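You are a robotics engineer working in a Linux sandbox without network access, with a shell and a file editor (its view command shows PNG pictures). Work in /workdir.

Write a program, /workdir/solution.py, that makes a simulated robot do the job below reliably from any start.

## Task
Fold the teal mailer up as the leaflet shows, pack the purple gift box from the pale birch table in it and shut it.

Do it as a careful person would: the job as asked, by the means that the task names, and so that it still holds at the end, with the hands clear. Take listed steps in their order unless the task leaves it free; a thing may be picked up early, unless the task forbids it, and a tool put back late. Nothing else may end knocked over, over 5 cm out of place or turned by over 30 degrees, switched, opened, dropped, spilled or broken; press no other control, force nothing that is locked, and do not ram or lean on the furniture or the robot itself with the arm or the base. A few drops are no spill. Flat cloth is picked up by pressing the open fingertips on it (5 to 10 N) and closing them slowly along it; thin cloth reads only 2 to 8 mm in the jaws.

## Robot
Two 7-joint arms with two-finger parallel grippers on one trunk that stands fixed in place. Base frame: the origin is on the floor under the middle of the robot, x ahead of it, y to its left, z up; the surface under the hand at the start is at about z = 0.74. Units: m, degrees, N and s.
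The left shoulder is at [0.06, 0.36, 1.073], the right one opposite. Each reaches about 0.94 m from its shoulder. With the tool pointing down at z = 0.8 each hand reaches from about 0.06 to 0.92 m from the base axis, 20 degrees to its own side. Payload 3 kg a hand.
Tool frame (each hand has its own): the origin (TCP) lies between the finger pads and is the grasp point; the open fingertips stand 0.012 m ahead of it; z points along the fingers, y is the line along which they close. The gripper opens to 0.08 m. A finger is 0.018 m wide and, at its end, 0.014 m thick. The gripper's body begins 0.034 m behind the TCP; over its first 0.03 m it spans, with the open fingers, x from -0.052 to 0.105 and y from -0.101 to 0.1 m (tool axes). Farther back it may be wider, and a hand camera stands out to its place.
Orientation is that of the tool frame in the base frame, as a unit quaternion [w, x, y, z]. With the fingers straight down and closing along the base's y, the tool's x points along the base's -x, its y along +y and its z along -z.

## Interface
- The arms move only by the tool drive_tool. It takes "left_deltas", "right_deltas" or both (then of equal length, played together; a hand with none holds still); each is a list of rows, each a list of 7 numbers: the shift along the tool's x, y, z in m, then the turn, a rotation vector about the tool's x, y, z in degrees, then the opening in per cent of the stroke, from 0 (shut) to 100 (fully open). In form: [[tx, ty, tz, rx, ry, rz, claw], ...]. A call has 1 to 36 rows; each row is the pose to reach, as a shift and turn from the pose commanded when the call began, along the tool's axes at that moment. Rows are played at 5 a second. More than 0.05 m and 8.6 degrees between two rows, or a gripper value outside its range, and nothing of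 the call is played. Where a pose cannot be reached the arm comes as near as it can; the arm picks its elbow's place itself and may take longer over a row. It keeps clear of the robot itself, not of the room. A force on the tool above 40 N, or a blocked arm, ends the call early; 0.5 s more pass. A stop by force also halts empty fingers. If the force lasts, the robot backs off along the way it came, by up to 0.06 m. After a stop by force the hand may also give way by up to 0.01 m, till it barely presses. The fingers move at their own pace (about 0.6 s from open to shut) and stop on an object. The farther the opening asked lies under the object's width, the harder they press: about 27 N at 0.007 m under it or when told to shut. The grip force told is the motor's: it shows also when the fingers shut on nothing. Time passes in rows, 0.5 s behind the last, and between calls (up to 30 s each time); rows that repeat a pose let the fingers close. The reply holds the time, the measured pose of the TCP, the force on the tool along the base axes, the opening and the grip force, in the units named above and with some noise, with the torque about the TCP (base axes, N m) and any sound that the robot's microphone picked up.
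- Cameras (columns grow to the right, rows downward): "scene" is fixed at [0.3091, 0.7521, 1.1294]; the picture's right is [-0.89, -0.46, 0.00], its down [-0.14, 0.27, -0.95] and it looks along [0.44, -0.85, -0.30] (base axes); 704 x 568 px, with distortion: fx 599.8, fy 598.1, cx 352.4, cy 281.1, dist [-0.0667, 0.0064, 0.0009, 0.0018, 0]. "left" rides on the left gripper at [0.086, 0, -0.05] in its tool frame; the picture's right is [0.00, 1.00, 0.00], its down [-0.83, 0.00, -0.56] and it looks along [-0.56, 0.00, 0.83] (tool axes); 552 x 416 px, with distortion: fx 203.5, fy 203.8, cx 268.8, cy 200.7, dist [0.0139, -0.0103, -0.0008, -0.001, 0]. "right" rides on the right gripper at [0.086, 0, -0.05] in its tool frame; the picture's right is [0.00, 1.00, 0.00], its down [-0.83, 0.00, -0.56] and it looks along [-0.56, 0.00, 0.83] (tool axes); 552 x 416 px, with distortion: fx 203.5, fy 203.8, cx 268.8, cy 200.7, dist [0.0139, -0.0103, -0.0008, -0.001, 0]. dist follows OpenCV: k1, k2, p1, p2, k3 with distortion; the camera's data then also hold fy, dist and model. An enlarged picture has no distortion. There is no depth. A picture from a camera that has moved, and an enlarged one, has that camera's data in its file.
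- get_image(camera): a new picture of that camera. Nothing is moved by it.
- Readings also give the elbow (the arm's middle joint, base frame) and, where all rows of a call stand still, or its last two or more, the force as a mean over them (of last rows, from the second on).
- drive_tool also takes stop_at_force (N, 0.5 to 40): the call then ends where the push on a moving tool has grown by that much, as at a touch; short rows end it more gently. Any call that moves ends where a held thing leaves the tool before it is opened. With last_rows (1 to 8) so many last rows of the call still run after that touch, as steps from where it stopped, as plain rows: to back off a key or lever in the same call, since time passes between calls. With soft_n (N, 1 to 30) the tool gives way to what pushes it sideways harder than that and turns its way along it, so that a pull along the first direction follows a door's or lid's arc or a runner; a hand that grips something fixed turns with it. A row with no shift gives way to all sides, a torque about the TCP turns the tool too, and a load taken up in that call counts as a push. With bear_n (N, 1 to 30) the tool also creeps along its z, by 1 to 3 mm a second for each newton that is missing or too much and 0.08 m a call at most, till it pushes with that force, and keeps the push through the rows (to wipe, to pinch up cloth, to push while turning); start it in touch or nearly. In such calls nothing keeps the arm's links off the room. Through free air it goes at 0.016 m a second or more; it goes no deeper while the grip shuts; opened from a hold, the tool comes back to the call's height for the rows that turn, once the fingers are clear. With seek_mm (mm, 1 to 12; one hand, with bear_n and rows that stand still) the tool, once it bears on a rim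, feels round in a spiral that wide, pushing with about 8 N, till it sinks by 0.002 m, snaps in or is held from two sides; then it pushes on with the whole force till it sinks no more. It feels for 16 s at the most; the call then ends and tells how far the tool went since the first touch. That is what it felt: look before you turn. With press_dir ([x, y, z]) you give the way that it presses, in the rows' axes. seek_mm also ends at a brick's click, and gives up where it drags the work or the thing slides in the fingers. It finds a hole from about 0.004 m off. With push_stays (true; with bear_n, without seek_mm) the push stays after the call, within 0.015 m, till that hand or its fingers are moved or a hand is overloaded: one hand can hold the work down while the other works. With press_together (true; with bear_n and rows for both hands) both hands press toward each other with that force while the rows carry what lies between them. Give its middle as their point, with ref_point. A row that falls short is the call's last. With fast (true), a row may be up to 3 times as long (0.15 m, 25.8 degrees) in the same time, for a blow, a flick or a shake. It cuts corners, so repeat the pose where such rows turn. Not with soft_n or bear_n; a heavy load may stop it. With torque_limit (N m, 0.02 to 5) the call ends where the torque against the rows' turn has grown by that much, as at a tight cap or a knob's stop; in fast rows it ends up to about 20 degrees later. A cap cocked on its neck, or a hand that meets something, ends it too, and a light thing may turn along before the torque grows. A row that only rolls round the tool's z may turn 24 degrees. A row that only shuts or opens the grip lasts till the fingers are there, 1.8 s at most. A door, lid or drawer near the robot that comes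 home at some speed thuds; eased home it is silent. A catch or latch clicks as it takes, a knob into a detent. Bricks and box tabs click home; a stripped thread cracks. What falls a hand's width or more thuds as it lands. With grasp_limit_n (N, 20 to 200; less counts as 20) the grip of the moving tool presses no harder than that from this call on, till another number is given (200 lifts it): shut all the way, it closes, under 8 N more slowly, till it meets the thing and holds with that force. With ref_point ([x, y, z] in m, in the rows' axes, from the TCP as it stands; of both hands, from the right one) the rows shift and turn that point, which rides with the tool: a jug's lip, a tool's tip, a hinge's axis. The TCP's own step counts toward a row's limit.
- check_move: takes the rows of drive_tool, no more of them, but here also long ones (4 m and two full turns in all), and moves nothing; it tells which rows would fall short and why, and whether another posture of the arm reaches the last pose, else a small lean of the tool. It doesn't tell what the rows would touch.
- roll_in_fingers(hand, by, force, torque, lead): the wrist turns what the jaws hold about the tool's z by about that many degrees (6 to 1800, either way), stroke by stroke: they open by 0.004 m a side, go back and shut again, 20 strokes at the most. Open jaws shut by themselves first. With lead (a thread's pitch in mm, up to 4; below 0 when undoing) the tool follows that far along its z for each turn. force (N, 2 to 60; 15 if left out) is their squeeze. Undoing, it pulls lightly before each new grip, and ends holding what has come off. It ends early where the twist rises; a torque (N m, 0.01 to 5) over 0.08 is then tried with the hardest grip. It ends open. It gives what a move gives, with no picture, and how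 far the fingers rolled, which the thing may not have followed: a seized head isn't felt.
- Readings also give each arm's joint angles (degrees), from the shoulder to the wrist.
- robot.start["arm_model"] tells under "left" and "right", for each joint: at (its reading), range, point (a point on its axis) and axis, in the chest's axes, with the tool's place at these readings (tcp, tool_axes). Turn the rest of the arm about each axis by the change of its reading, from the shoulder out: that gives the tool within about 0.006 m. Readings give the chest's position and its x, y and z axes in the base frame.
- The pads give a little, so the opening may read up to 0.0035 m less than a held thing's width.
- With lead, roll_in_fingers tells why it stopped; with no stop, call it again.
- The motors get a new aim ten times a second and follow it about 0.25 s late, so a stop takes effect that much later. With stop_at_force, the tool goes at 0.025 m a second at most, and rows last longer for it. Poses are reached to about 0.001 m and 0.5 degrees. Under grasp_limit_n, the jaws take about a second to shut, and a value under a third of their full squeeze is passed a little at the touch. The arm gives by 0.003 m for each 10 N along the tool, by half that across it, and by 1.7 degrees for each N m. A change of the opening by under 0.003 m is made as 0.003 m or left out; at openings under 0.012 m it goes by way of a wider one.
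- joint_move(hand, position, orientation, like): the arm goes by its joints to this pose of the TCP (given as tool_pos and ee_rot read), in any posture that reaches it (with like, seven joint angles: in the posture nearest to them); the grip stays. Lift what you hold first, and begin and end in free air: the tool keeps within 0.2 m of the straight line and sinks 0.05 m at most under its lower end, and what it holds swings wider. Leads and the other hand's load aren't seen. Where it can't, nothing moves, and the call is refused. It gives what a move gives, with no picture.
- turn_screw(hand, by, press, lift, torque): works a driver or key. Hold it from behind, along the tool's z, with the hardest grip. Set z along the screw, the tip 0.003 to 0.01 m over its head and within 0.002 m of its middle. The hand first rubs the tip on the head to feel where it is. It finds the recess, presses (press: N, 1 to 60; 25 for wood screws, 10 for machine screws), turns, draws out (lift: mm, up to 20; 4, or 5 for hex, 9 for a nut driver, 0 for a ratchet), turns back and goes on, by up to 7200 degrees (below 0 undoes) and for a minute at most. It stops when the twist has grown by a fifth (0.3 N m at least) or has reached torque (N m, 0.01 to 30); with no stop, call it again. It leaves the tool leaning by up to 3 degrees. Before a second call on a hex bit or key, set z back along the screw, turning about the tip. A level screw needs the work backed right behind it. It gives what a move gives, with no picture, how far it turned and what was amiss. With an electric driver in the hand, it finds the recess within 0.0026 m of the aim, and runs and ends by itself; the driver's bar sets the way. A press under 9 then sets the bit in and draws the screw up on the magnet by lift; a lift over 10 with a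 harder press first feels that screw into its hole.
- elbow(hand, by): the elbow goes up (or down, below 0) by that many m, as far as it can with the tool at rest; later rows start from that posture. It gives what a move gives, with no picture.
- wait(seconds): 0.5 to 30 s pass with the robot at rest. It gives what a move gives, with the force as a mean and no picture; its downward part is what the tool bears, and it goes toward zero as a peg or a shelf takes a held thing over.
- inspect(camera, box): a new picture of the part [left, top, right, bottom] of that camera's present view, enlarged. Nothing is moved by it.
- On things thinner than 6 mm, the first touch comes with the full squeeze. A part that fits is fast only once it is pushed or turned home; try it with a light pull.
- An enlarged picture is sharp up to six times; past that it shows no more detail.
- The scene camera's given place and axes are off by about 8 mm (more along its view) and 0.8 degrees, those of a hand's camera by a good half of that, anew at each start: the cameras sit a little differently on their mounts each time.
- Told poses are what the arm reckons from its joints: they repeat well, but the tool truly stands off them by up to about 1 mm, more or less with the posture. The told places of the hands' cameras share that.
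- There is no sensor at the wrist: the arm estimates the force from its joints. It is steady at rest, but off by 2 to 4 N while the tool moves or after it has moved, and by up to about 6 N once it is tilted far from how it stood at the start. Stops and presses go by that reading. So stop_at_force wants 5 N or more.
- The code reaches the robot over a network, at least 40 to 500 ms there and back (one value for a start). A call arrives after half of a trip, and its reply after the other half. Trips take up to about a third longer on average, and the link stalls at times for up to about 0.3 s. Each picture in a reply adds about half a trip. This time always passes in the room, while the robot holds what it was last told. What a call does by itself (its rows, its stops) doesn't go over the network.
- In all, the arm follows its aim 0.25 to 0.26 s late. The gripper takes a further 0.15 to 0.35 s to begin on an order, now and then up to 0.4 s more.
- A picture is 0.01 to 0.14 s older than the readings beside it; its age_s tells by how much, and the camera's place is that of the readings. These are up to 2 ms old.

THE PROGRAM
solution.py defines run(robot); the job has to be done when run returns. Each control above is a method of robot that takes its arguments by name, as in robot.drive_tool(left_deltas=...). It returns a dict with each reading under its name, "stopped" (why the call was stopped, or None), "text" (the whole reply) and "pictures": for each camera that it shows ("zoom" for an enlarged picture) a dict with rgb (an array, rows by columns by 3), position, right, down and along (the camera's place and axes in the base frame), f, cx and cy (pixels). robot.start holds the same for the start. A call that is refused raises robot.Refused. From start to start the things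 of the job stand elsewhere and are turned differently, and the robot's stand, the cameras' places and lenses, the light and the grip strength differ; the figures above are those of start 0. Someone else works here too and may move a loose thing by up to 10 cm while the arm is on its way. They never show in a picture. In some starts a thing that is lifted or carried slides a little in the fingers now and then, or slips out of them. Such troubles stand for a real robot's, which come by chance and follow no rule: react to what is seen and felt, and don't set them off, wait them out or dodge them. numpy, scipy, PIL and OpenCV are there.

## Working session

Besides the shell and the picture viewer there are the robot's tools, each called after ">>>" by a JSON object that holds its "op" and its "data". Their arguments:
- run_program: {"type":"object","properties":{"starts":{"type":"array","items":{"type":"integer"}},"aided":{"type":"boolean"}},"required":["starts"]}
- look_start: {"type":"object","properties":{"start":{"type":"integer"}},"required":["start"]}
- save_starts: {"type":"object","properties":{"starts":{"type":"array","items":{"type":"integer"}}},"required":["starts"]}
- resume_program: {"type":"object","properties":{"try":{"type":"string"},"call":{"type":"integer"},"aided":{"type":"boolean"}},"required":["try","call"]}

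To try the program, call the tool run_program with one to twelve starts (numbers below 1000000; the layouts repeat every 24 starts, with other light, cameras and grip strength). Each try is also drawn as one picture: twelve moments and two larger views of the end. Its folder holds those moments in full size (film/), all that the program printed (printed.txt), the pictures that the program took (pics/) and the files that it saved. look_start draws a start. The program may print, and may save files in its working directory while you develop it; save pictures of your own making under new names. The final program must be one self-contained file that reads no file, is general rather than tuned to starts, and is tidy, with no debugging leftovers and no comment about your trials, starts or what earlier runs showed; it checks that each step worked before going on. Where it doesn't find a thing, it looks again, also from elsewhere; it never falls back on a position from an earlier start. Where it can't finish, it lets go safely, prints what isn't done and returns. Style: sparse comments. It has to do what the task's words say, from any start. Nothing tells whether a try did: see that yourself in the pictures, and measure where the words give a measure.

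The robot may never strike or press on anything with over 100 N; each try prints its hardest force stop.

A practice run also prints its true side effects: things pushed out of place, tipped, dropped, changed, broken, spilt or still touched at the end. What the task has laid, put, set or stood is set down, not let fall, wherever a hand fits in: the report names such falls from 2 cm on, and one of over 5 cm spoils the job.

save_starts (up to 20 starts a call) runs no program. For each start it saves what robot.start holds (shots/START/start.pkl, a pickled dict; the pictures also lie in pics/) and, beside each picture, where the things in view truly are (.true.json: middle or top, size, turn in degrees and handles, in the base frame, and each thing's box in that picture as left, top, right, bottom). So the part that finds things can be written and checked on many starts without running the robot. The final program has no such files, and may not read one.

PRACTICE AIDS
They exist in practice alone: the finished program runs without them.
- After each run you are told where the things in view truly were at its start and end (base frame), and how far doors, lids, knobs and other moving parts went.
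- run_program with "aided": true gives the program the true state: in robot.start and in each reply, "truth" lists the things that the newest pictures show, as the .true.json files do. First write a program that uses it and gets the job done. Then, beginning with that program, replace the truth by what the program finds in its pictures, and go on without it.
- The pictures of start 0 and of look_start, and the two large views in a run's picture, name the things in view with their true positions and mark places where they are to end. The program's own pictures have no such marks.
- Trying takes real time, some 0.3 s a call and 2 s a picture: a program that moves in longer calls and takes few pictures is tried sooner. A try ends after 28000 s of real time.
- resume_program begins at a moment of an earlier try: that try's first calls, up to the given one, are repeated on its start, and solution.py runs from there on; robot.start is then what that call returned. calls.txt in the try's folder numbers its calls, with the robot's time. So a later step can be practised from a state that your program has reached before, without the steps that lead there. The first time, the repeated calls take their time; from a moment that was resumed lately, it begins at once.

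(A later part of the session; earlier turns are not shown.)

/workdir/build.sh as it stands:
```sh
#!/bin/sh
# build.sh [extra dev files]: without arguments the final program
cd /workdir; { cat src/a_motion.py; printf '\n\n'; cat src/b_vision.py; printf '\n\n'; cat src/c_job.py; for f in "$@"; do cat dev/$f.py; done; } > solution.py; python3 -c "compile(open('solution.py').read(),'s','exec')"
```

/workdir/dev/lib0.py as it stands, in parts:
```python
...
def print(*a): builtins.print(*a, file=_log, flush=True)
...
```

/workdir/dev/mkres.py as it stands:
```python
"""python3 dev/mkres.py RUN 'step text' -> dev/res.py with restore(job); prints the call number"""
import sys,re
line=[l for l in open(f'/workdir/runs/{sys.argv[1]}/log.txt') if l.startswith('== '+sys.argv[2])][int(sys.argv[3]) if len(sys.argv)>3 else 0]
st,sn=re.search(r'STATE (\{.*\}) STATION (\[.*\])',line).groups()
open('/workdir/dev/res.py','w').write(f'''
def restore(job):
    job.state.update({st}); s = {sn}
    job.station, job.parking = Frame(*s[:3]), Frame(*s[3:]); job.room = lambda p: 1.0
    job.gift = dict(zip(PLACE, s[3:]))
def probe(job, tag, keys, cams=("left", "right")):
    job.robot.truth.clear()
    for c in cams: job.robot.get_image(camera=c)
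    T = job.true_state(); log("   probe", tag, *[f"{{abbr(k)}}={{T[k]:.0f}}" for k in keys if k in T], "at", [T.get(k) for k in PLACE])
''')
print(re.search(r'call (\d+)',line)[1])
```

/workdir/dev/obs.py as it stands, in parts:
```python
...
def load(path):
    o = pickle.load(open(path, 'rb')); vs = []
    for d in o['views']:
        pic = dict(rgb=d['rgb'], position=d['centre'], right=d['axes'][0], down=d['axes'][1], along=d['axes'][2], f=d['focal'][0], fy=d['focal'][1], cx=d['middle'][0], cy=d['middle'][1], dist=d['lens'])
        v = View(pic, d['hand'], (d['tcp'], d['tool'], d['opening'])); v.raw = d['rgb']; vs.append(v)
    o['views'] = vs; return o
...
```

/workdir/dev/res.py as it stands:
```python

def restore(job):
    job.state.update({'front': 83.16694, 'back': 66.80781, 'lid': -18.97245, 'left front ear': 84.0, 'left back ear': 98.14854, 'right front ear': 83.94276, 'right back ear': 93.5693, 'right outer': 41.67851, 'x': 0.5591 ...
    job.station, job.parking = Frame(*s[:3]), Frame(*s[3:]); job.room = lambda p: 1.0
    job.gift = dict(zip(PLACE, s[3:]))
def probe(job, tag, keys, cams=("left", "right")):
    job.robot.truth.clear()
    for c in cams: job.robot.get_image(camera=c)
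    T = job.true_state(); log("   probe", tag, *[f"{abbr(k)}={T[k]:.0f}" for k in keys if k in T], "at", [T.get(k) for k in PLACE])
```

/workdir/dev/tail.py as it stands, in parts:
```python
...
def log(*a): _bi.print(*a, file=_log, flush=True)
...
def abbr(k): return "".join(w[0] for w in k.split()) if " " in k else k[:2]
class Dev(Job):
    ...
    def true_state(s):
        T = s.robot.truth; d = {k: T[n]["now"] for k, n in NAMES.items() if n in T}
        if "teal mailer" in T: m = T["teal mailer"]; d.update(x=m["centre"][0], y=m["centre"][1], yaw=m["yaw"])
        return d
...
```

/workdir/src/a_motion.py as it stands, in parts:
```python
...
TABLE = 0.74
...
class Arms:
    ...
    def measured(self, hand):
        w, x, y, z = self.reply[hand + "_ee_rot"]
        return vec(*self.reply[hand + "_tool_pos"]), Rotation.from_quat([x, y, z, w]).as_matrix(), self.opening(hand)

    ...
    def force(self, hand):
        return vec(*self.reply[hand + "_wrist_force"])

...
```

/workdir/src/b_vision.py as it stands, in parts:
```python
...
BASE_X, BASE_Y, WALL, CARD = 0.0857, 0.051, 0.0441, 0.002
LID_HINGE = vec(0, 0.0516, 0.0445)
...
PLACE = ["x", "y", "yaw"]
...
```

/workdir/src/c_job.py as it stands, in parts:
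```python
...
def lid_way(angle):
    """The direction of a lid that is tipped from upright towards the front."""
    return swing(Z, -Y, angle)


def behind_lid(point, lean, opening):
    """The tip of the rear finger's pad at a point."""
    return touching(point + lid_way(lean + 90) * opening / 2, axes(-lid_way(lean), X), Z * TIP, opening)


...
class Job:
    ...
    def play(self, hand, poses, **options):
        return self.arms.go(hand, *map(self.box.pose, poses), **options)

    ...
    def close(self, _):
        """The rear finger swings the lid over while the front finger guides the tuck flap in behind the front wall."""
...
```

```bash
cd /workdir; grep -E '^#(19[5-9]|20[0-9]) ' runs/065_start8/log.txt | cut -c1-200 | sed 's/q=\[[^]]*\]//'; grep -E '^#(169|17[0-9]|180) ' runs/065_start11/log.txt | cut -c1-200 | sed 's/q=\[[^]]*\]//';  grep -E '^#(29[9]|30[0-9]) ' runs/065_start11/log.txt | cut -c1-250 | sed 's/q=\[[^]]*\]//g'; sed -n '/== shut/,$p' runs/065_start8/log.txt | sed 's/q=\[[^]]*\]//g; s/STATE.*//' | cut -c1-250; python3 dev/obs.py 4 450 065_start11:30,32 065_start8:31,32,33
```

```text
#195 t=509.1 drive n=31 l p=[0.6446 0.073  0.7886] F=[-0.3, 0.6, 0.6] w=0.03 g=0.0  
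#196 t=514.0 drive n=21 l p=[0.6466 0.0819 0.7659] F=[0.3, -0.1, 0.5] w=0.0138 g=0.4  stopped in row 20 (left hand): the held thing left the tool; the commanded pose is 
#197 t=515.2 drive n=2 l p=[0.6488 0.0823 0.766 ] F=[0.6, 0.8, -0.3] w=0.0138 g=0.3  r p=[ 0.6651 -0.093   0.7966] F=[0.1, 0.7, 7.0] w=0.0 g=27.5 q=[-44  83  67 106 -69 
#198 t=517.4 drive n=7 l p=[0.6482 0.0823 0.7597] F=[-2.2, -0.1, 7.4] w=0.0138 g=0.8  
#199 t=519.4 drive n=4 l p=[0.6481 0.083  0.7595] F=[-2.3, 1.5, 8.4] w=0.0118 g=15.7  
#200 t=521.2 drive n=5 l p=[0.6482 0.083  0.7595] F=[-4.8, 4.5, 15.0] w=0.0116 g=15.1  
#201 t=523.2 drive n=4 l p=[0.6482 0.0836 0.7596] F=[-4.9, 4.9, 17.9] w=0.0101 g=39.3  
#202 t=525.6 drive n=8 l p=[0.6485 0.083  0.7665] F=[0.4, 0.6, -0.2] w=0.013 g=0.1  
#203 t=527.4 drive n=4 l p=[0.6476 0.0836 0.7666] F=[-1.5, 2.3, 0.6] w=0.0063 g=38.9  
#204 t=529.7 drive n=7 l p=[0.6488 0.082  0.76  ] F=[0.8, -1.4, 9.1] w=0.0133 g=0.0  
#205 t=531.7 drive n=4 l p=[0.6488 0.0825 0.76  ] F=[-0.2, 1.1, 9.8] w=0.0113 g=9.9  
#206 t=533.5 drive n=5 l p=[0.6488 0.0825 0.76  ] F=[-2.1, 2.9, 18.2] w=0.0113 g=10.5  
#207 t=535.3 drive n=4 l p=[0.6489 0.0842 0.7599] F=[-3.3, 5.9, 18.6] w=0.0065 g=26.6  
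#208 t=537.8 drive n=8 l p=[0.6489 0.0822 0.7659] F=[1.7, -0.2, 0.5] w=0.0135 g=0.0  heard: click
#209 t=540.1 drive n=6 l p=[0.6488 0.0822 0.766 ] F=[1.9, -0.3, 0.4] w=0.0305 g=0.1  
#169 t=441.0 drive n=21 r p=[ 0.5461 -0.0806  0.7626] F=[0.0, 1.1, -1.1] w=0.0139 g=0.3  stopped in row 16 (right hand): the held thing left the tool; the commanded pose
#170 t=443.0 drive n=6 l p=[0.5718 0.0921 0.791 ] F=[-1.3, -0.3, 7.6] w=0.0541 g=0.0  r p=[ 0.5498 -0.0832  0.766 ] F=[-0.4, -0.2, -1.2] w=0.0139 g=0.1 q=[ -31   59   60
#171 t=445.1 drive n=7 r p=[ 0.5497 -0.083   0.7605] F=[-2.5, -1.8, 9.6] w=0.0136 g=0.1  
#172 t=446.9 drive n=4 r p=[ 0.5497 -0.0823  0.7605] F=[-0.6, 0.8, 8.6] w=0.0099 g=2.3  
#173 t=448.6 drive n=5 r p=[ 0.5496 -0.0822  0.7604] F=[-1.7, -1.2, 18.3] w=0.0099 g=1.3  
#174 t=450.4 drive n=4 r p=[ 0.5498 -0.0838  0.7602] F=[-3.5, -6.4, 20.1] w=0.0065 g=34.4  
#175 t=452.7 drive n=8 r p=[ 0.5503 -0.0837  0.766 ] F=[-0.2, -1.5, -1.5] w=0.0133 g=0.0  
#176 t=454.6 drive n=4 r p=[ 0.5502 -0.0841  0.7661] F=[0.1, -3.5, -1.9] w=0.0065 g=33.8  
#177 t=456.8 drive n=7 r p=[ 0.5495 -0.0822  0.7598] F=[-0.9, -1.7, 7.5] w=0.0133 g=0.0  
#178 t=458.7 drive n=4 r p=[ 0.5494 -0.0826  0.7595] F=[-0.6, -2.6, 7.9] w=0.0092 g=1.2  
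#179 t=460.4 drive n=5 r p=[ 0.5495 -0.0825  0.7593] F=[-0.8, -3.5, 15.7] w=0.0092 g=1.9  heard: click
#180 t=463.3 drive n=6 r p=[ 0.5493 -0.0827  0.7594] F=[-0.7, -2.2, -1.5] w=0.0299 g=0.0  
#300 t=746.1 drive n=14 l p=[0.5555 0.0836 0.8006] F=[-0.3, -1.5, -0.5] w=0.0 g=22.0  
#301 t=748.0 drive n=6 l p=[0.5558 0.0832 0.7955] F=[-1.7, -2.0, 14.1] w=0.0 g=21.8  
#302 t=751.5 drive n=14 r p=[ 0.6738 -0.0205  0.8636] F=[0.8, -0.3, 0.2] w=0.0748 g=0.0  
#303 t=757.5 drive n=26 r p=[ 0.5424 -0.0332  0.8358] F=[1.0, -0.3, 1.1] w=0.0748 g=0.4  
#304 t=764.0 drive n=29 r p=[ 0.5542 -0.0316  0.8169] F=[-1.4, -1.7, 0.5] w=0.032 g=0.8  stopped in row 27 (right hand): the held thing left the tool; the commanded pose is now the measured one
#305 t=765.7 drive n=2 l p=[0.5556 0.0829 0.7951] F=[1.8, -1.0, 14.0] w=0.0 g=21.8  r p=[ 0.5537 -0.032   0.8117] F=[-1.5, -1.0, 0.1] w=0.0313 g=0.9  
#306 t=768.8 drive n=8 r p=[ 0.5411 -0.0336  0.8096] F=[-0.1, 1.2, 0.4] w=0.0598 g=0.0  
#307 t=771.9 drive n=12 r p=[ 0.5406 -0.0338  0.7949] F=[-1.1, -1.3, 6.4] w=0.0598 g=0.1  
#308 t=779.7 wait n=0 l p=[0.5553 0.0833 0.7944] F=[1.8, 0.1, 13.1] w=0.0 g=21.6  r p=[ 0.5406 -0.0338  0.7949] F=[-0.9, -1.2, 6.4] w=0.0598 g=0.0  
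#309 t=782.8 drive n=12 l p=[0.5696 0.2496 1.0394] F=[-1.1, -0.5, 0.4] w=0.0799 g=0.0  r p=[ 0.5704 -0.2498  1.0397] F=[-0.1, 0.2, 0.1] w=0.0799 g=0.1  
== shut the lid (call 288, t=731.2) 
#289 t=739.2 drive n=14 l p=[0.6498 0.0815 0.8011] F=[-0.2, 1.0, -0.6] w=0.0 g=30.7  
#290 t=741.2 drive n=6 l p=[0.6498 0.0812 0.7947] F=[-1.4, 2.0, 9.1] w=0.0 g=30.5  
#291 t=744.8 drive n=14 r p=[ 0.7634 -0.0289  0.8633] F=[-0.6, -0.5, 0.0] w=0.0748 g=0.1  
#292 t=750.8 drive n=26 r p=[ 0.6311 -0.0342  0.8364] F=[-1.3, -2.3, -0.6] w=0.0748 g=0.1  
#293 t=758.2 drive n=29 r p=[ 0.6416 -0.0336  0.8122] F=[-1.8, 0.5, 2.1] w=0.0291 g=0.6  
#294 t=760.8 drive n=8 r p=[ 0.6285 -0.0335  0.8103] F=[0.1, -0.3, -0.8] w=0.0597 g=0.0  
#295 t=764.1 drive n=12 r p=[ 0.6274 -0.034   0.7951] F=[0.3, -1.9, 3.6] w=0.0597 g=0.0  
#296 t=771.9 wait n=0 l p=[0.6504 0.0818 0.7933] F=[-0.9, 0.7, 7.7] w=0.0 g=30.4  r p=[ 0.6274 -0.0339  0.7951] F=[0.5, -1.9, 3.4] w=0.0597 g=0.0  
#297 t=775.3 drive n=12 l p=[0.6694 0.2502 1.0396] F=[0.8, -0.3, 0.4] w=0.08 g=0.1  r p=[ 0.6692 -0.2498  1.0402] F=[-0.2, 0.6, -2.0] w=0.0798 g=0.0  
   look obs31 0.88 true=(0.676,-0.014,-88.0) err=(-0.9,1.2,0.2) li=56/58 tu=93/90 lbe=89/89 lw=103/102 lo=89/89 lt=91/89 li=88/89 rfe=89/89 rbe=89/89 rw=96/92 ro=89/89 rt=87/89 ri=92/89
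#302 t=781.7 drive n=14 l p=[0.6501 0.0809 0.8012] F=[-0.8, 1.2, -0.8] w=0.0 g=27.4  
#303 t=783.7 drive n=6 l p=[0.6502 0.0807 0.7946] F=[0.0, 1.5, 10.9] w=0.0 g=27.8  
#304 t=787.3 drive n=14 r p=[ 0.6311 -0.0346  0.8448] F=[0.8, -0.1, 0.0] w=0.0747 g=0.1  
#305 t=793.4 drive n=26 r p=[ 0.6306 -0.0347  0.836 ] F=[-0.3, -0.8, -1.5] w=0.0748 g=0.2  
#306 t=800.5 drive n=29 r p=[ 0.6419 -0.0342  0.812 ] F=[-1.2, -0.1, -0.2] w=0.0314 g=0.4  
#307 t=803.0 drive n=8 r p=[ 0.6284 -0.0346  0.8101] F=[-0.2, -1.3, -0.6] w=0.0596 g=0.2  
#308 t=806.2 drive n=12 r p=[ 0.6275 -0.0345  0.7948] F=[-0.7, -2.1, 4.1] w=0.0595 g=0.1  
#309 t=814.0 wait n=0 l p=[0.6506 0.0811 0.7941] F=[-1.3, 2.4, 10.0] w=0.0 g=27.9  r p=[ 0.6275 -0.0345  0.7948] F=[-0.6, -1.8, 4.0] w=0.0595 g=0.0  
#310 t=817.2 drive n=12 l p=[0.6687 0.25   1.0406] F=[-0.2, -0.8, -0.4] w=0.0798 g=0.1  r p=[ 0.6695 -0.2506  1.0408] F=[-0.5, 0.0, 0.5] w=0.0796 g=0.2  
   look obs32 0.86 true=(0.676,-0.014,-88.0) err=(-0.6,0.8,0.4) li=70/71 lfe=89/89 lbe=89/89 lw=103/102 lo=89/89 lt=91/89 li=88/89 rfe=89/89 rbe=89/89 rw=96/92 ro=89/89 rt=87/89 ri=92/89
#316 t=824.0 drive n=14 l p=[0.6494 0.0806 0.8013] F=[0.6, -1.5, 0.3] w=0.0 g=30.5  
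#317 t=826.1 drive n=6 l p=[0.6497 0.0803 0.7936] F=[-0.7, 0.1, 10.2] w=0.0 g=30.4  
#318 t=829.7 drive n=14 r p=[ 0.6222 -0.0357  0.8272] F=[-0.3, -2.1, -0.9] w=0.0746 g=0.1  
#319 t=835.7 drive n=26 r p=[ 0.6313 -0.0351  0.8358] F=[-0.8, -1.2, -2.3] w=0.0746 g=0.0  
#320 t=842.8 drive n=29 r p=[ 0.6422 -0.0348  0.8119] F=[-0.3, -0.6, -0.6] w=0.0311 g=0.1  
#321 t=845.3 drive n=8 r p=[ 0.6288 -0.0349  0.81  ] F=[0.2, -0.5, -1.3] w=0.0603 g=0.0  
#322 t=848.5 drive n=12 r p=[ 0.6277 -0.0349  0.7948] F=[-0.5, -0.7, 4.0] w=0.0602 g=0.0  
#323 t=856.3 wait n=0 l p=[0.65   0.0803 0.7933] F=[-0.4, 1.3, 6.8] w=0.0 g=30.5  r p=[ 0.6278 -0.0349  0.7948] F=[-0.3, -0.5, 3.8] w=0.0602 g=0.1  
#324 t=859.6 drive n=12 l p=[0.6689 0.2493 1.04  ] F=[0.3, 0.5, 0.2] w=0.0796 g=0.0  r p=[ 0.6692 -0.2504  1.0408] F=[0.2, -0.2, -1.7] w=0.08 g=0.1  
   look obs33 0.87 true=(0.678,-0.015,-86.0) err=(-1.3,1.2,-0.5) lfe=89/89 lbe=89/89 lw=103/102 lo=89/89 lt=91/89 li=88/89 rfe=89/89 rbe=89/89 rw=96/92 ro=89/89 rt=87/89 ri=92/89
```

View /workdir/tmp/m.png

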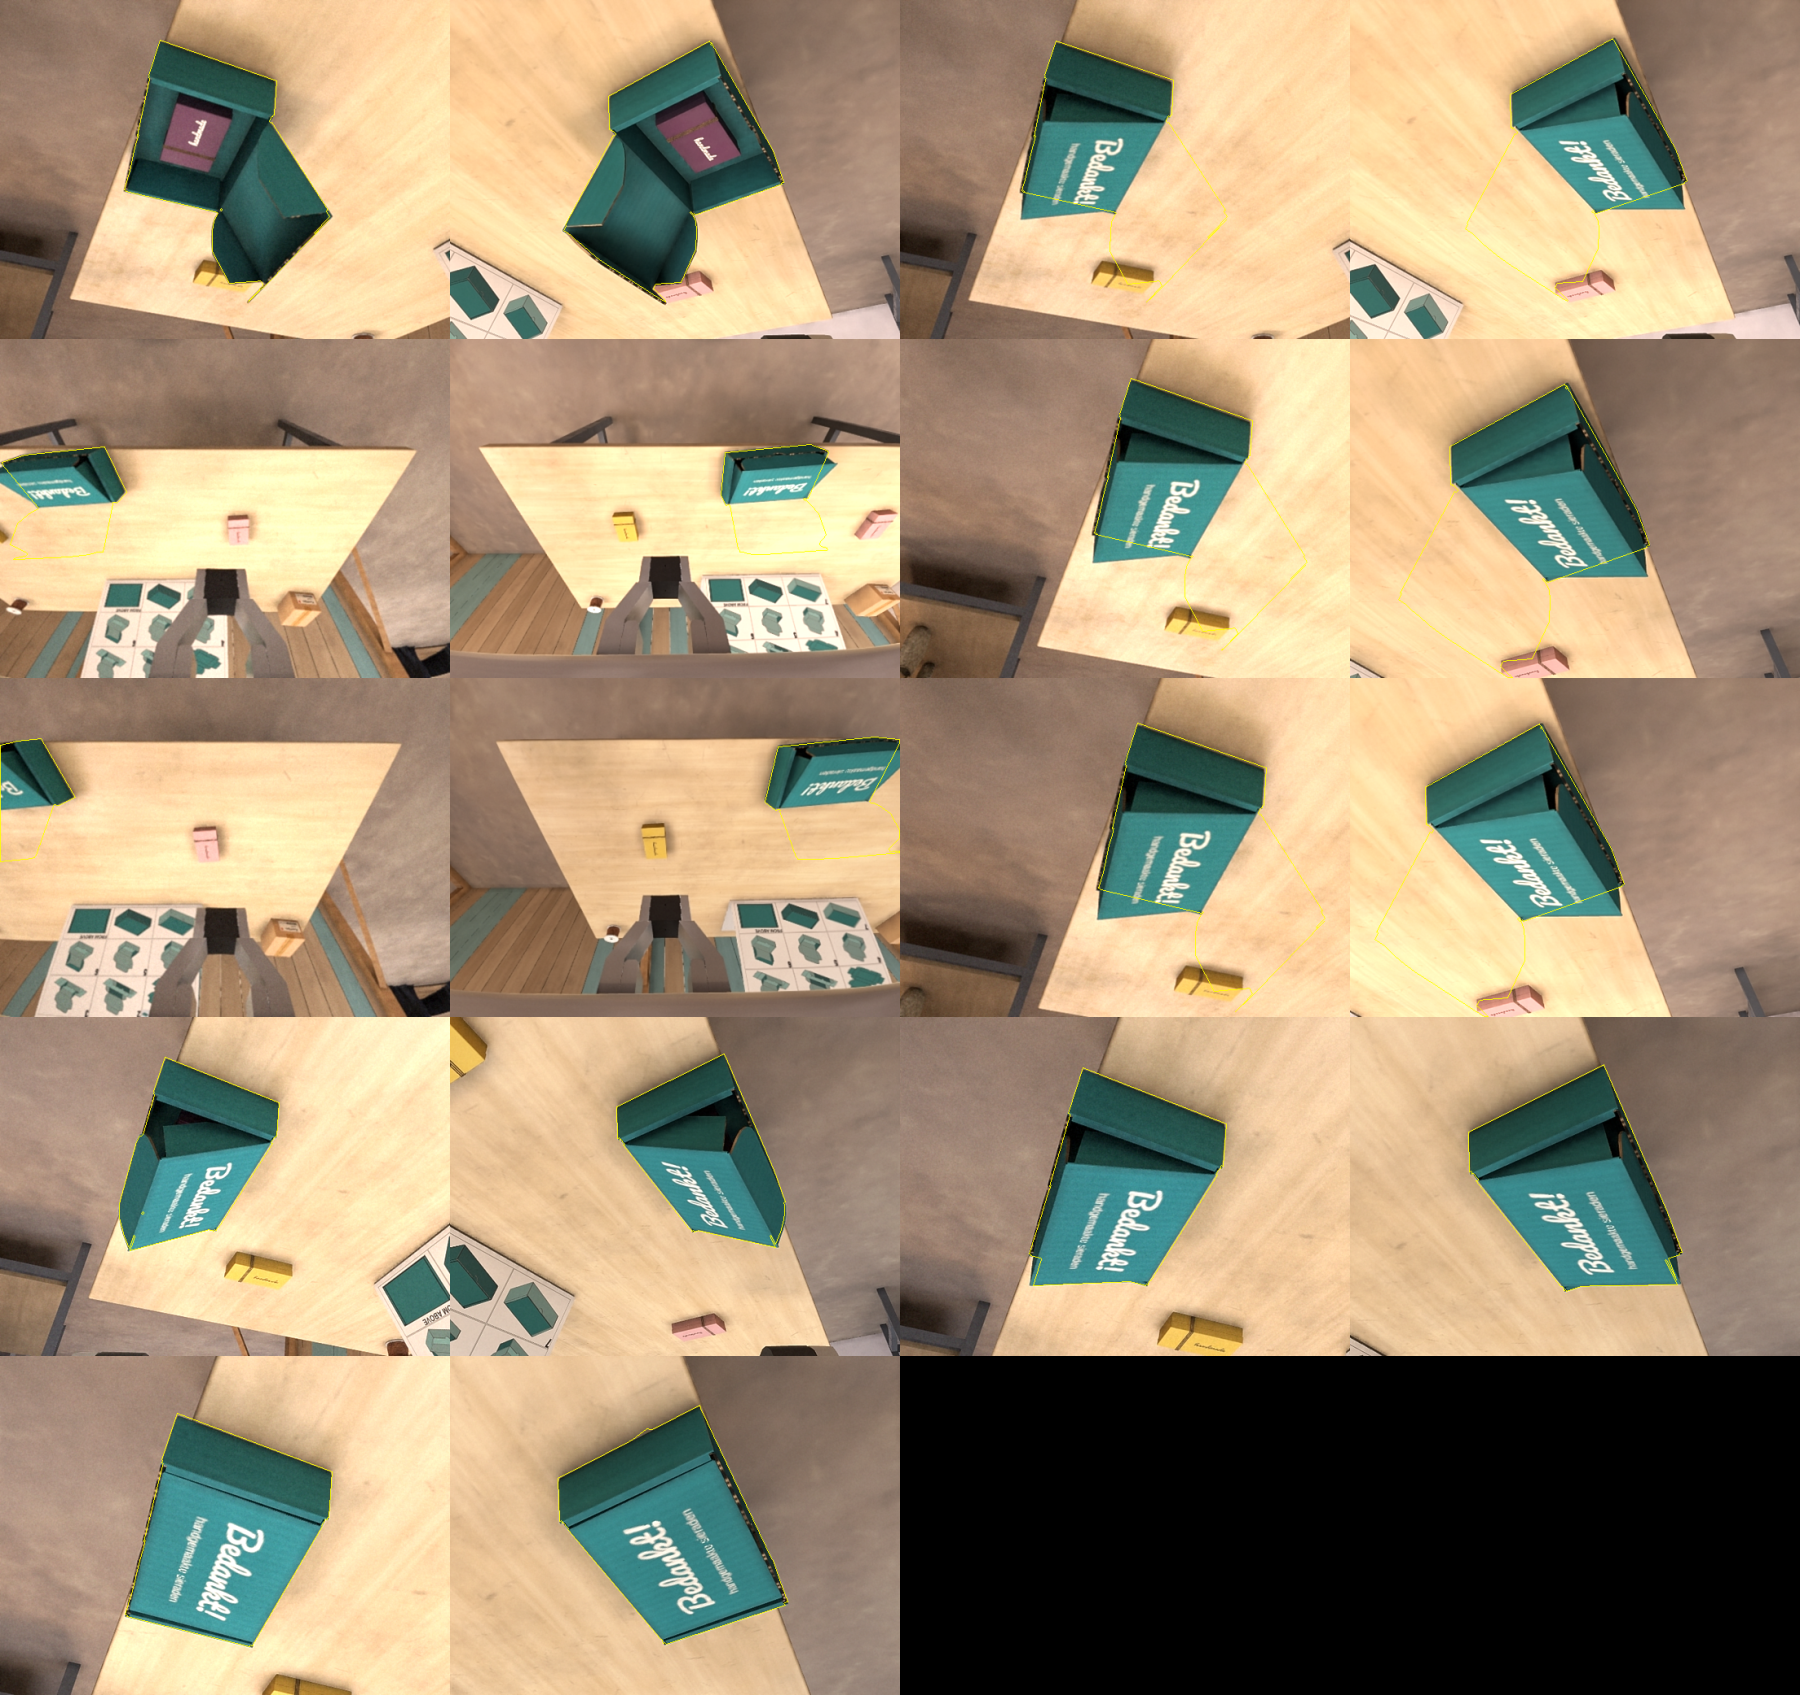

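```bash
cd /workdir; python3 dev/mkres.py 065_start8 "shut the lid"; cat > dev/x.py <<'EOF'
K = ["front", "back", "lid", "tuck", "left wing", "right wing"]
def pr(job, tag, cams=("right", "scene")):
    job.robot.truth.clear()
    for c in cams: job.robot.get_image(camera=c)
    T = job.true_state(); log(f"   probe {tag} t={job.robot.t} F={job.arms.force('right')} z={job.arms.measured('right')[0][2]-TABLE:.4f}", *[f"{abbr(k)}={T[k]}" for k in K if k in T], "at", [T.get(k) for k in PLACE])
def main(job):
    restore(job)
    hinge = LID_HINGE + X * 0.02
    def on_lid(angle, radius=0.07): return hinge + lid_way(angle) * radius + lid_way(angle - 90) * CARD / 2
    pause = job.arms.pause; job.arms.pause = lambda s: pause(0.5)
    job.close(0); pr(job, "pressed")
    def test(tag):
        job.play("right", [behind_lid(on_lid(a), 0, 0.06) for a in np.linspace(93, 82, 12)]); pr(job, tag + " 82")
        job.play("right", [behind_lid(on_lid(a), 0, 0.06) for a in np.linspace(81, 74, 8)]); pr(job, tag + " 74")
        job.play("right", [behind_lid(on_lid(a), 0, 0.06) for a in np.linspace(76, 94, 10)])
    test("0s")
    for s in (7, 10, 30, 30):
        pause(s); test(f"+{s}s")
EOF
./build.sh tail res x
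```

```text
288
```

>>> {"op": "resume_program", "data": {"try": "065_start8", "call": 288, "aided": true}}

```text
start 8: the program ran to its end; ended at 899 s after 52 calls; force stops 0; side effects: po box lid is still touched; po box left side is still touched; po box left roll is still touched; picture: runs/066_start8/film.png
truly, at the start (base frame, m): teal mailer middle [0.774, 0.164, 0.741], turned 63.0 degrees; gift box middle [0.809, -0.132, 0.75], turned -174.0 degrees; teal mailer inside top [0.77, 0.166, 0.742], turned 63.0 degrees; teal mailer tuck flap middle [0.583, 0.261, 0.741], turned to -0.0 degrees (shut 90.0, open 0.0); teal mailer lid middle [0.645, 0.229, 0.741], turned to -0.0 degrees (shut 90.0, open 0.0); teal mailer right lid wing middle [0.685, 0.314, 0.741], turned to 0.0 degrees (shut 90.0, open 0.0); gift box middle [0.84, -0.23, 0.75], turned 3.0 degrees; teal mailer left lid wing middle [0.6, 0.147, 0.741], turned to 0.0 degrees (shut 90.0, open 0.0); teal mailer back wall middle [0.709, 0.197, 0.741], turned to -0.0 degrees (shut 90.0, open 0.0); teal mailer right back ear middle [0.758, 0.29, 0.741], turned to 0.0 degrees (shut 90.0, open 0.0); teal mailer left back ear middle [0.662, 0.102, 0.741], turned to 0.0 degrees (shut 90.0, open 0.0); teal mailer left inner wall middle [0.703, 0.025, 0.741], turned to 0.0 degrees (shut 90.0, open 0.0); teal mailer left wall top middle [0.714, 0.046, 0.741], turned to 0.0 degrees (shut 90.0, open 0.0)
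truly, at the end (base frame, m): teal mailer middle [0.675, -0.014, 0.741], turned -89.0 degrees; gift box middle [0.674, -0.015, 0.752], turned -89.0 degrees; teal mailer inside top [0.679, -0.014, 0.742], turned -89.0 degrees; teal mailer left wall top middle [0.673, 0.069, 0.785], turned to 91.2 degrees (shut 90.0, open 0.0); teal mailer front wall middle [0.623, -0.015, 0.763], turned to 89.4 degrees (shut 90.0, open 0.0); teal mailer tuck flap middle [0.627, -0.015, 0.762], turned to 92.6 degrees (shut 90.0, open 0.0); teal mailer left outer wall middle [0.673, 0.071, 0.763], turned to 90.4 degrees (shut 90.0, open 0.0); teal mailer left lid wing middle [0.672, 0.06, 0.767], turned to 103.2 degrees (shut 90.0, open 0.0); teal mailer left inner wall middle [0.673, 0.066, 0.763], turned to 87.8 degrees (shut 90.0, open 0.0); teal mailer lid middle [0.675, -0.014, 0.783], turned to 91.2 degrees (shut 90.0, open 0.0); teal mailer right front ear middle [0.646, -0.098, 0.762], turned to 89.4 degrees (shut 90.0, open 0.0); teal mailer right lid wing middle [0.674, -0.09, 0.767], turned to 95.6 degrees (shut 90.0, open 0.0); teal mailer right wall top middle [0.676, -0.098, 0.785], turned to 87.0 degrees (shut 90.0, open 0.0); teal mailer right inner wall middle [0.676, -0.095, 0.764], turned to 92.0 degrees (shut 90.0, open 0.0); teal mailer right outer wall middle [0.676, -0.1, 0.763], turned to 89.4 degrees (shut 90.0, open 0.0); teal mailer back wall middle [0.725, -0.014, 0.763], turned to 91.3 degrees (shut 90.0, open 0.0)
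truly, parts that move: teal mailer tuck flap turns from 90 (shut) to 0 (open) degrees: -0 at the start, -0 to 157.3 on the way, 92.6 at the end; teal mailer lid turns from 90 (shut) to 0 (open) degrees: -0 at the start, -64.4 to 91.5 on the way, 91.2 at the end; teal mailer right lid wing turns from 90 (shut) to 0 (open) degrees: 0 at the start, -0.2 to 172 on the way, 95.6 at the end; teal mailer left lid wing turns from 90 (shut) to 0 (open) degrees: 0 at the start, -9.1 to 172 on the way, 103.2 at the end; teal mailer back wall turns from 90 (shut) to 0 (open) degrees: -0 at the start, -0 to 135.3 on the way, 91.3 at the end; teal mailer right back ear turns from 90 (shut) to 0 (open) degrees: 0 at the start, 0 to 140.9 on the way, 89.4 at the end; teal mailer left back ear turns from 90 (shut) to 0 (open) degrees: 0 at the start, 0 to 139.5 on the way, 89.5 at the end; teal mailer left inner wall turns from 90 (shut) to 0 (open) degrees: 0 at the start, 0 to 108.6 on the way, 87.8 at the end
Done 49 898.5
```

```bash
cd /workdir; grep probe runs/066*/log.txt
```

```text
   probe pressed t=766.6 F=[-2.1 -2.3  5.3] z=0.0549 fr=89.2 ba=91.5 li=91.0 tu=93.3 lw=103.2 rw=95.6 at [0.674, -0.014, -89.0]
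   probe 0s 82 t=770.7 F=[-1.5 -0.4 -2.7] z=0.0672 fr=89.3 ba=91.3 li=83.9 tu=94.9 lw=103.2 rw=95.6 at [0.674, -0.014, -89.0]
   probe 0s 74 t=773.9 F=[-0.7  0.3 -0.4] z=0.0765 fr=89.3 ba=91.1 li=72.9 tu=100.4 lw=103.2 rw=95.6 at [0.674, -0.014, -89.0]
   probe +7s 82 t=788.6 F=[-0.8 -1.5 -1.9] z=0.0676 fr=89.4 ba=91.1 li=83.8 tu=95.0 lw=103.2 rw=95.6 at [0.674, -0.014, -89.0]
   probe +7s 74 t=791.8 F=[-0.6 -1.  -1.6] z=0.0769 fr=89.4 ba=91.0 li=73.3 tu=100.2 lw=103.2 rw=95.6 at [0.674, -0.014, -89.0]
   probe +10s 82 t=809.6 F=[-0.4 -1.6 -1.4] z=0.0669 fr=89.4 ba=91.2 li=83.9 tu=94.9 lw=103.2 rw=95.6 at [0.674, -0.014, -89.0]
   probe +10s 74 t=812.9 F=[ 0.4 -1.8 -1.2] z=0.0766 fr=89.4 ba=91.1 li=78.3 tu=98.4 lw=103.2 rw=95.6 at [0.674, -0.014, -89.0]
   probe +30s 82 t=850.5 F=[-0.5 -0.3 -2.2] z=0.0673 fr=89.4 ba=91.2 li=83.8 tu=95.0 lw=103.2 rw=95.6 at [0.674, -0.014, -89.0]
   probe +30s 74 t=853.7 F=[-0.8 -1.3 -1.3] z=0.0764 fr=89.4 ba=91.1 li=78.7 tu=98.2 lw=103.2 rw=95.6 at [0.674, -0.014, -89.0]
   probe +30s 82 t=891.4 F=[-0.9 -1.4 -2.5] z=0.0672 fr=89.4 ba=91.2 li=81.3 tu=96.7 lw=103.2 rw=95.6 at [0.675, -0.014, -89.0]
   probe +30s 74 t=894.8 F=[-0.6 -1.4 -2.4] z=0.0770 fr=89.4 ba=91.1 li=78.9 tu=98.1 lw=103.2 rw=95.6 at [0.675, -0.014, -89.0]
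```

```bash
cd /workdir; sed -n '/== shut/,$p' runs/056_start0/log.txt | sed 's/q=\[[^]]*\]//g; s/STATE.*//' | cut -c1-200; python3 - <<'EOF'
import pickle,glob
for f in sorted(glob.glob('runs/056_start0/obs3*.pkl'))+sorted(glob.glob('runs/065_start8/obs3*.pkl')):
    d=pickle.load(open(f,'rb')); print(f[-22:],{k:d['truth'].get(k) for k in('front','back','lid','tuck','left wing','right wing')})
EOF
grep -n "def close" -A24 runs/056_start0/solution.py | tail -14; for r in 047 048 049 050 051 052 053 054 055; do echo $r; tail -n 4 runs/$r*/printed.txt | cut -c1-220; done
```

```text
== shut the lid (call 265, t=642.9) 
#266 t=648.6 drive n=16 l p=[0.5503 0.0856 0.8012] F=[0.1, 0.6, -0.2] w=0.0 g=21.3  
#267 t=650.4 drive n=6 l p=[0.5504 0.0852 0.7956] F=[-0.5, -0.1, 15.6] w=0.0 g=20.9  
#268 t=653.8 drive n=14 r p=[ 0.6598 -0.0241  0.8673] F=[1.4, 1.0, 0.1] w=0.0747 g=0.1  
#269 t=659.6 drive n=26 r p=[ 0.5329 -0.0303  0.8355] F=[1.8, -0.3, 1.3] w=0.0751 g=0.8  
#270 t=666.9 drive n=29 r p=[ 0.5434 -0.0299  0.8122] F=[1.2, 1.0, 1.4] w=0.0314 g=1.2  stopped in row 29 (right hand): the held thing left the tool; the commanded pose is now the measured one
#271 t=668.5 drive n=5 l p=[0.5426 0.1167 0.8337] F=[0.6, 1.1, -0.9] w=0.0 g=21.2  
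#272 t=670.1 drive n=5 r p=[ 0.5252 -0.031   0.8579] F=[1.6, -0.4, -2.0] w=0.0311 g=0.1  
#273 t=673.6 drive n=14 l p=[0.521  0.2813 0.9945] F=[-0.5, -0.9, -1.3] w=0.0799 g=0.1  r p=[ 0.5209 -0.2798  0.989 ] F=[0.6, -0.1, 0.3] w=0.0799 g=0.2  
#274 t=674.5 joint n=0 r p=[ 0.5209 -0.28    0.99  ] F=[0.8, 0.3, 1.1] w=0.0799 g=0.1  
   look obs30 true=(0.558,-0.01,-87.0) err=(0.9,1.0,-0.4) fr=90/89 li=39/-29 tu=92/72 lw=103/104 lo=89/89 lt=87/87 li=92/92 rbe=89/89 rw=92/92 ro=89/89 rt=88/88 ri=91/91
#278 t=678.9 drive n=16 l p=[0.5322 0.0835 0.807 ] F=[-0.3, 0.0, 0.1] w=0.0 g=21.3  
#279 t=680.7 drive n=6 l p=[0.5324 0.0834 0.7971] F=[-0.3, 1.0, 4.3] w=0.0 g=20.7  
#280 t=684.1 drive n=14 r p=[ 0.5364 -0.0308  0.8675] F=[0.8, 0.6, -0.1] w=0.0751 g=0.0  
#281 t=689.9 drive n=26 r p=[ 0.5137 -0.032   0.8359] F=[1.3, -1.1, 1.6] w=0.0751 g=0.2  
#282 t=697.0 drive n=29 r p=[ 0.5248 -0.0311  0.8127] F=[0.5, 0.1, 2.9] w=0.03 g=22.6  stopped in row 29 (right hand): the held thing left the tool; the commanded pose is now the measured one
#283 t=698.6 drive n=5 l p=[0.5245 0.1151 0.8335] F=[-0.9, 0.2, -1.6] w=0.0 g=21.3  
#284 t=700.5 drive n=6 r p=[ 0.5248 -0.0312  0.8122] F=[1.4, 0.1, 0.7] w=0.0414 g=0.3  
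#285 t=702.1 drive n=5 r p=[ 0.5069 -0.0324  0.8582] F=[0.8, -0.4, -1.3] w=0.0414 g=0.2  
#286 t=705.5 drive n=14 l p=[0.5208 0.2815 0.9948] F=[-1.5, -0.4, -1.6] w=0.0799 g=0.1  r p=[ 0.5215 -0.2804  0.9889] F=[0.6, 1.1, 0.6] w=0.0795 g=0.1  
#287 t=706.4 joint n=0 r p=[ 0.5211 -0.2801  0.9902] F=[0.4, 0.0, 0.3] w=0.0795 g=0.1  
   look obs31 true=(0.546,-0.014,-88.0) err=(-0.2,1.0,-0.2) fr=90/90 li=41/39 tu=92/92 lw=103/103 lo=89/89 lt=87/87 li=92/92 rfe=89/89 rw=92/92 ro=89/89 rt=88/88 ri=91/91
#291 t=710.9 drive n=16 l p=[0.5213 0.0803 0.8075] F=[-1.2, 0.1, 1.0] w=0.0 g=21.2  
#292 t=712.6 drive n=6 l p=[0.5217 0.0806 0.7969] F=[0.1, 1.3, 3.8] w=0.0 g=21.4  
#293 t=716.0 drive n=14 r p=[ 0.5221 -0.0345  0.8666] F=[-0.3, 0.4, -0.3] w=0.0747 g=0.0  
#294 t=721.8 drive n=26 r p=[ 0.5025 -0.0355  0.8358] F=[0.3, -1.5, 1.9] w=0.0747 g=0.1  
#295 t=728.7 drive n=29 r p=[ 0.5124 -0.0352  0.8122] F=[1.2, -0.3, 3.9] w=0.03 g=22.0  
#296 t=730.9 drive n=8 r p=[ 0.4998 -0.0355  0.8102] F=[1.7, -0.6, 1.9] w=0.0596 g=0.1  
#297 t=733.9 drive n=12 r p=[ 0.4985 -0.0357  0.7955] F=[-1.8, -2.1, 8.4] w=0.0596 g=0.0  
#298 t=741.4 wait n=0 l p=[0.5216 0.0805 0.7953] F=[-0.9, 1.3, -0.9] w=0.0 g=21.5  r p=[ 0.4986 -0.0356  0.7955] F=[-1.6, -1.9, 8.1] w=0.0596 g=0.0  
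#299 t=745.0 drive n=15 l p=[0.5207 0.2821 0.9951] F=[-0.6, -0.3, -0.7] w=0.0799 g=0.0  r p=[ 0.5207 -0.2801  0.9902] F=[1.4, 0.4, 0.1] w=0.0795 g=0.1  
   look obs32 true=(0.539,-0.017,-88.0) err=(0.3,0.9,-0.3) li=90/88 tu=92/86 lfe=89/89 lw=103/103 lo=89/89 lt=87/87 li=92/92 rfe=89/89 rw=92/92 ro=89/89 rt=88/88 ri=91/91
s/056_start0/obs30.pkl {'front': 90.1, 'back': None, 'lid': 39.1, 'tuck': 92.3, 'left wing': 103.3, 'right wing': 92.5}
s/056_start0/obs31.pkl {'front': 90.0, 'back': None, 'lid': 40.7, 'tuck': 92.3, 'left wing': 103.2, 'right wing': 92.5}
s/056_start0/obs32.pkl {'front': None, 'back': None, 'lid': 90.1, 'tuck': 92.1, 'left wing': 103.1, 'right wing': 92.5}
s/065_start8/obs30.pkl {'front': None, 'back': None, 'lid': None, 'tuck': 74.8, 'left wing': 103.5, 'right wing': 95.6}
s/065_start8/obs31.pkl {'front': None, 'back': None, 'lid': 55.9, 'tuck': 92.8, 'left wing': 103.2, 'right wing': 95.6}
s/065_start8/obs32.pkl {'front': None, 'back': None, 'lid': 69.7, 'tuck': None, 'left wing': 103.2, 'right wing': 95.6}
s/065_start8/obs33.pkl {'front': None, 'back': None, 'lid': None, 'tuck': None, 'left wing': 103.2, 'right wing': 95.6}
997-
998-        self.hold_left_wall()
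999-        self.reach("right", behind_lid(on_lid(self.lid, 0.088) + Y * 0.015, 0, 0.075))
1000-        self.play("right", [behind_lid(on_lid(angle, np.interp(angle, [10, 45], [0.088, 0.07])), np.interp(angle, [30, 60], [0, -5]), 0.075)
1001-                            for angle in np.linspace(self.lid, 60, 26)])
1002-        way = [behind_lid(on_lid(60), -5, opening) for opening in np.linspace(0.075, 0.05, 7)]
1003-        way += [guiding(np.interp(tuck, [60, 110], [60, 62]), tuck, 0.026) for tuck in np.linspace(56, 110, 14)]
1004-        self.play("right", way + [guiding(62 + 11 * t, 108, 0.026 - 0.007 * t) for t in np.linspace(0, 1, 8)])
1005-        self.play("right", [behind_lid(on_lid(73 + 7 * t), 22 - 22 * t, 0.03 + 0.03 * t) for t in np.linspace(0, 1, 8)])
1006-        self.play("right", [behind_lid(on_lid(angle), 0, 0.06) for angle in np.linspace(81, 94, 12)])
1007-        self.arms.pause(SET_TIME)
1008-        self.look(lid=90, tuck=89)
1009-
1010-    def folded(self, least, *creases):
047
6 [ 0.9  0.6 -0.6] [-0.3 -0.3  8.6] [0.5355 0.0306 0.754 ] llw=8 l=-17 rlw=96 tf=1 ([0.558, 0.06, 0.741], -90.0, 0)
7 [0.7 1.  0. ] [-0.5 -0.6  9.1] [0.5354 0.0306 0.754 ] llw=9 l=-13 rlw=96 tf=1 ([0.558, 0.06, 0.741], -90.0, 0)
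8 [ 1.9  1.6 -0.8] [-0.7 -1.2  8.5] [0.5352 0.0304 0.754 ] llw=11 l=-12 rlw=96 tf=1 ([0.557, 0.06, 0.741], -90.0, 0)
9 [ 2.   2.1 -0.1] [-1.5 -1.5  9.5] [0.5352 0.0304 0.754 ] llw=12 l=-9 rlw=96 tf=1 ([0.557, 0.06, 0.741], -90.0, 0)
048
1 [ 2.3  2.7 -1. ] [-0.4 -0.6  8.7] [0.5354 0.0306 0.7541] [-10.6, 62.5, 53.9, 105.0, -66.7, 51.3, 76.9] llw=13 l=-10 rlw=96 tf=1 ([0.558, 0.06, 0.741], -90.0, 0)
2 [2.1 1.8 0. ] [-0.9 -1.6  8.6] [0.5351 0.0301 0.7541] [-10.7, 62.5, 53.9, 105.1, -66.7, 51.3, 76.9] llw=11 l=-1 rlw=96 ([0.557, 0.059, 0.741], -90.0, 0)
3 [ 0.9  5.2 -1.5] [-1.1 -2.1  9.1] [0.5352 0.0301 0.754 ] [-10.6, 62.5, 53.8, 105.1, -66.7, 51.3, 77.0] llw=31 rlw=96 ([0.557, 0.059, 0.741], -90.0, 0)
4 [ 0.5  4.8 -0.6] [ 0.1 -2.1  9.4] [0.5357 0.0298 0.754 ] [-10.7, 62.5, 53.8, 105.1, -66.7, 51.3, 77.1] llw=45 l=-2 rlw=96 ([0.558, 0.058, 0.741], -90.0, 0)
049
shut 0.0144 [-1.3 -2.1  6.3] llw=172 rlw=22 tf=157 ([0.573, 0.059, 0.744], -81.0, 2)
free llw=172 l=-3 rlw=22 tf=89 ([0.574, 0.056, 0.744], -81.0, 3)
back llw=172 l=-13 rlw=22 tf=89 ([0.57, 0.056, 0.751], -81.0, 8)
free bw=90 fw=90 lbe=89 lfe=89 liw=92 llw=104 low=89 lwt=87 l=-13 rlw=22 row=89 rwt=90 tf=88 ([0.573, 0.053, 0.741], -86.0, 0)
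050
150 0.0189 [ 2.8 -0.2  4.8] rlw=95 tf=146 ([0.565, 0.056, 0.741], -87.0, 0)
shut 0.0144 [-2.8 -3.2  3.7] rlw=95 tf=157 ([0.566, 0.056, 0.741], -87.0, 0)
free rlw=95 tf=89 ([0.564, 0.056, 0.741], -87.0, 0)
free bw=91 fw=90 lfe=89 liw=92 llw=104 low=89 lwt=87 l=-9 rlw=95 row=89 rwt=90 tf=89 ([0.561, 0.058, 0.741], -86.0, 0)
051
after 10 llw=103 l=34 rlw=95 tf=68 ([0.656, 0.056, 0.741], -93.0, 0)
shut 0.0 [-1.5  0.3  0.6] llw=103 l=34 rlw=95 tf=68 ([0.67, 0.052, 0.741], -99.0, 0)
after 30 llw=103 l=33 rlw=95 tf=68 ([0.673, 0.052, 0.741], -99.0, 0)
free fw=90 liw=92 llw=103 low=89 lwt=87 l=33 riw=89 rlw=95 row=89 rwt=90 tf=68 ([0.673, 0.052, 0.741], -99.0, 0)
052
10 10 172 104 104
10 30 172 104 104
10 90 172 104 104
10 240 172 104 104
053
ABORT stopped in row 20 (right hand): the force on the tool passed its limit at 40 N (the readings are from after the stop); the commanded pose is now the measured one
054
open 0.0548 [ 0.3 -0.3  3.1] [-0.3  0.2 19.2] llw=103 l=-62 rlw=96 ([0.559, 0.054, 0.741], -87.0, 0)
out 0.0548 [ 1.4 -0.2 -1. ] [-0.1 -0.2 19.4] llw=103 l=-35 tf=70 ([0.559, 0.054, 0.741], -87.0, 0)
{'name': 'gift box', 'centre': [0.558, 0.054, 0.752], 'size': [0.089, 0.051, 0.021], 'yaw': -88.0, 'tilt': 0, 'foot_top_z': [0.742, 0.763]}
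fw=90 lbe=89 lfe=89 liw=92 llw=103 low=89 lwt=87 l=-35 rlw=96 rwt=90 tf=70 ([0.559, 0.054, 0.741], -87.0, 0)
055
90 0.0603 [0.8 0.3 2.8] [0.  2.5 2.8] llw=103 l=88 rlw=95 tf=92 ([0.556, 0.05, 0.741], -90.0, 0) False
92 0.0603 [1.1 0.5 2. ] [-0.1  2.7  3.1] l=91 rlw=95 tf=89 ([0.556, 0.05, 0.741], -90.0, 0) False
94 0.0599 [ 0.6 -1.2  4.7] [0.  2.6 2.9] l=91 rlw=95 tf=88 ([0.556, 0.05, 0.741], -90.0, 0) False
bw=91 fw=89 lfe=89 liw=92 llw=103 low=89 lwt=87 l=91 rfe=89 riw=89 row=89 rwt=90 tf=88 ([0.556, 0.049, 0.741], -90.0, 0)
```

```bash
cd /workdir; python3 - <<'EOF'
s=open('dev/x.py').read()
s=s[:s.index("    def test(tag):")]+'''    def test(tag):
        job.play("right", [behind_lid(on_lid(a), 0, 0.06) for a in np.linspace(93, 80, 8)]); pr(job, tag + " 80")
    for a, r in ((96, 0.07), (99, 0.07), (96, 0.09), (99, 0.09), (94, 0.04)):
        job.play("right", [behind_lid(on_lid(b, r), 0, 0.06) for b in np.linspace(80, a, 10)] + [behind_lid(on_lid(a, r), 0, 0.06)] * 5); pr(job, f"press {a} {r}")
        job.play("right", [behind_lid(on_lid(b, r), 0, 0.06) for b in np.linspace(93, 80, 8)]); pr(job, "   let up to 80")
'''
open('dev/x.py','w').write(s)
EOF
./build.sh tail res x
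```

```text
(no output)
```

>>> {"op": "resume_program", "data": {"try": "065_start8", "call": 288, "aided": true}}

```text
start 8: the program ran to its end; ended at 808 s after 43 calls; force stops 0; side effects: po box flap is still touched; po box left side is still touched; po box left roll is still touched; picture: runs/067_start8/film.png
truly, at the start (base frame, m): teal mailer middle [0.774, 0.164, 0.741], turned 63.0 degrees; gift box middle [0.809, -0.132, 0.75], turned -174.0 degrees; teal mailer inside top [0.77, 0.166, 0.742], turned 63.0 degrees; teal mailer tuck flap middle [0.583, 0.261, 0.741], turned to -0.0 degrees (shut 90.0, open 0.0); teal mailer lid middle [0.645, 0.229, 0.741], turned to -0.0 degrees (shut 90.0, open 0.0); teal mailer right lid wing middle [0.685, 0.314, 0.741], turned to 0.0 degrees (shut 90.0, open 0.0); gift box middle [0.84, -0.23, 0.75], turned 3.0 degrees; teal mailer left lid wing middle [0.6, 0.147, 0.741], turned to 0.0 degrees (shut 90.0, open 0.0); teal mailer back wall middle [0.709, 0.197, 0.741], turned to -0.0 degrees (shut 90.0, open 0.0); teal mailer right back ear middle [0.758, 0.29, 0.741], turned to 0.0 degrees (shut 90.0, open 0.0); teal mailer left back ear middle [0.662, 0.102, 0.741], turned to 0.0 degrees (shut 90.0, open 0.0); teal mailer left inner wall middle [0.703, 0.025, 0.741], turned to 0.0 degrees (shut 90.0, open 0.0); teal mailer left wall top middle [0.714, 0.046, 0.741], turned to 0.0 degrees (shut 90.0, open 0.0)
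truly, at the end (base frame, m): teal mailer middle [0.676, -0.014, 0.741], turned -88.0 degrees; gift box middle [0.675, -0.014, 0.753], turned -88.0 degrees; teal mailer inside top [0.68, -0.014, 0.742], turned -88.0 degrees; teal mailer left wall top middle [0.673, 0.07, 0.785], turned to 91.2 degrees (shut 90.0, open 0.0); teal mailer lid middle [0.676, -0.014, 0.789], turned to 84.9 degrees (shut 90.0, open 0.0); teal mailer left lid wing middle [0.671, 0.06, 0.774], turned to 103.2 degrees (shut 90.0, open 0.0); teal mailer left outer wall middle [0.673, 0.072, 0.763], turned to 89.8 degrees (shut 90.0, open 0.0); teal mailer tuck flap middle [0.627, -0.015, 0.774], turned to 93.9 degrees (shut 90.0, open 0.0); teal mailer front wall middle [0.624, -0.015, 0.763], turned to 89.5 degrees (shut 90.0, open 0.0); teal mailer right lid wing middle [0.675, -0.09, 0.774], turned to 95.6 degrees (shut 90.0, open 0.0); teal mailer right wall top middle [0.678, -0.098, 0.785], turned to 87.0 degrees (shut 90.0, open 0.0); teal mailer right inner wall middle [0.678, -0.095, 0.764], turned to 92.0 degrees (shut 90.0, open 0.0); teal mailer right outer wall middle [0.678, -0.1, 0.763], turned to 89.4 degrees (shut 90.0, open 0.0); teal mailer back wall middle [0.726, -0.012, 0.763], turned to 90.5 degrees (shut 90.0, open 0.0); gift box middle [0.84, -0.23, 0.75], turned 3.0 degrees; gift box middle [0.84, 0.45, 0.75], turned 5.0 degrees
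truly, parts that move: teal mailer tuck flap turns from 90 (shut) to 0 (open) degrees: -0 at the start, -0 to 113.2 on the way, 93.9 at the end; teal mailer lid turns from 90 (shut) to 0 (open) degrees: -0 at the start, -35.1 to 91.5 on the way, 84.9 at the end; teal mailer right lid wing turns from 90 (shut) to 0 (open) degrees: 0 at the start, 0 to 95.6 on the way, 95.6 at the end; teal mailer left lid wing turns from 90 (shut) to 0 (open) degrees: 0 at the start, 0 to 103.5 on the way, 103.2 at the end; teal mailer back wall turns from 90 (shut) to 0 (open) degrees: -0 at the start, -0 to 91.7 on the way, 90.5 at the end; teal mailer right back ear turns from 90 (shut) to 0 (open) degrees: 0 at the start, 0 to 0 on the way, 0 at the end; teal mailer left back ear turns from 90 (shut) to 0 (open) degrees: 0 at the start, 0 to 0 on the way, 0 at the end; teal mailer left inner wall turns from 90 (shut) to 0 (open) degrees: 0 at the start, 0 to 87.8 on the way, 87.8 at the end
Done 40 806.6
```

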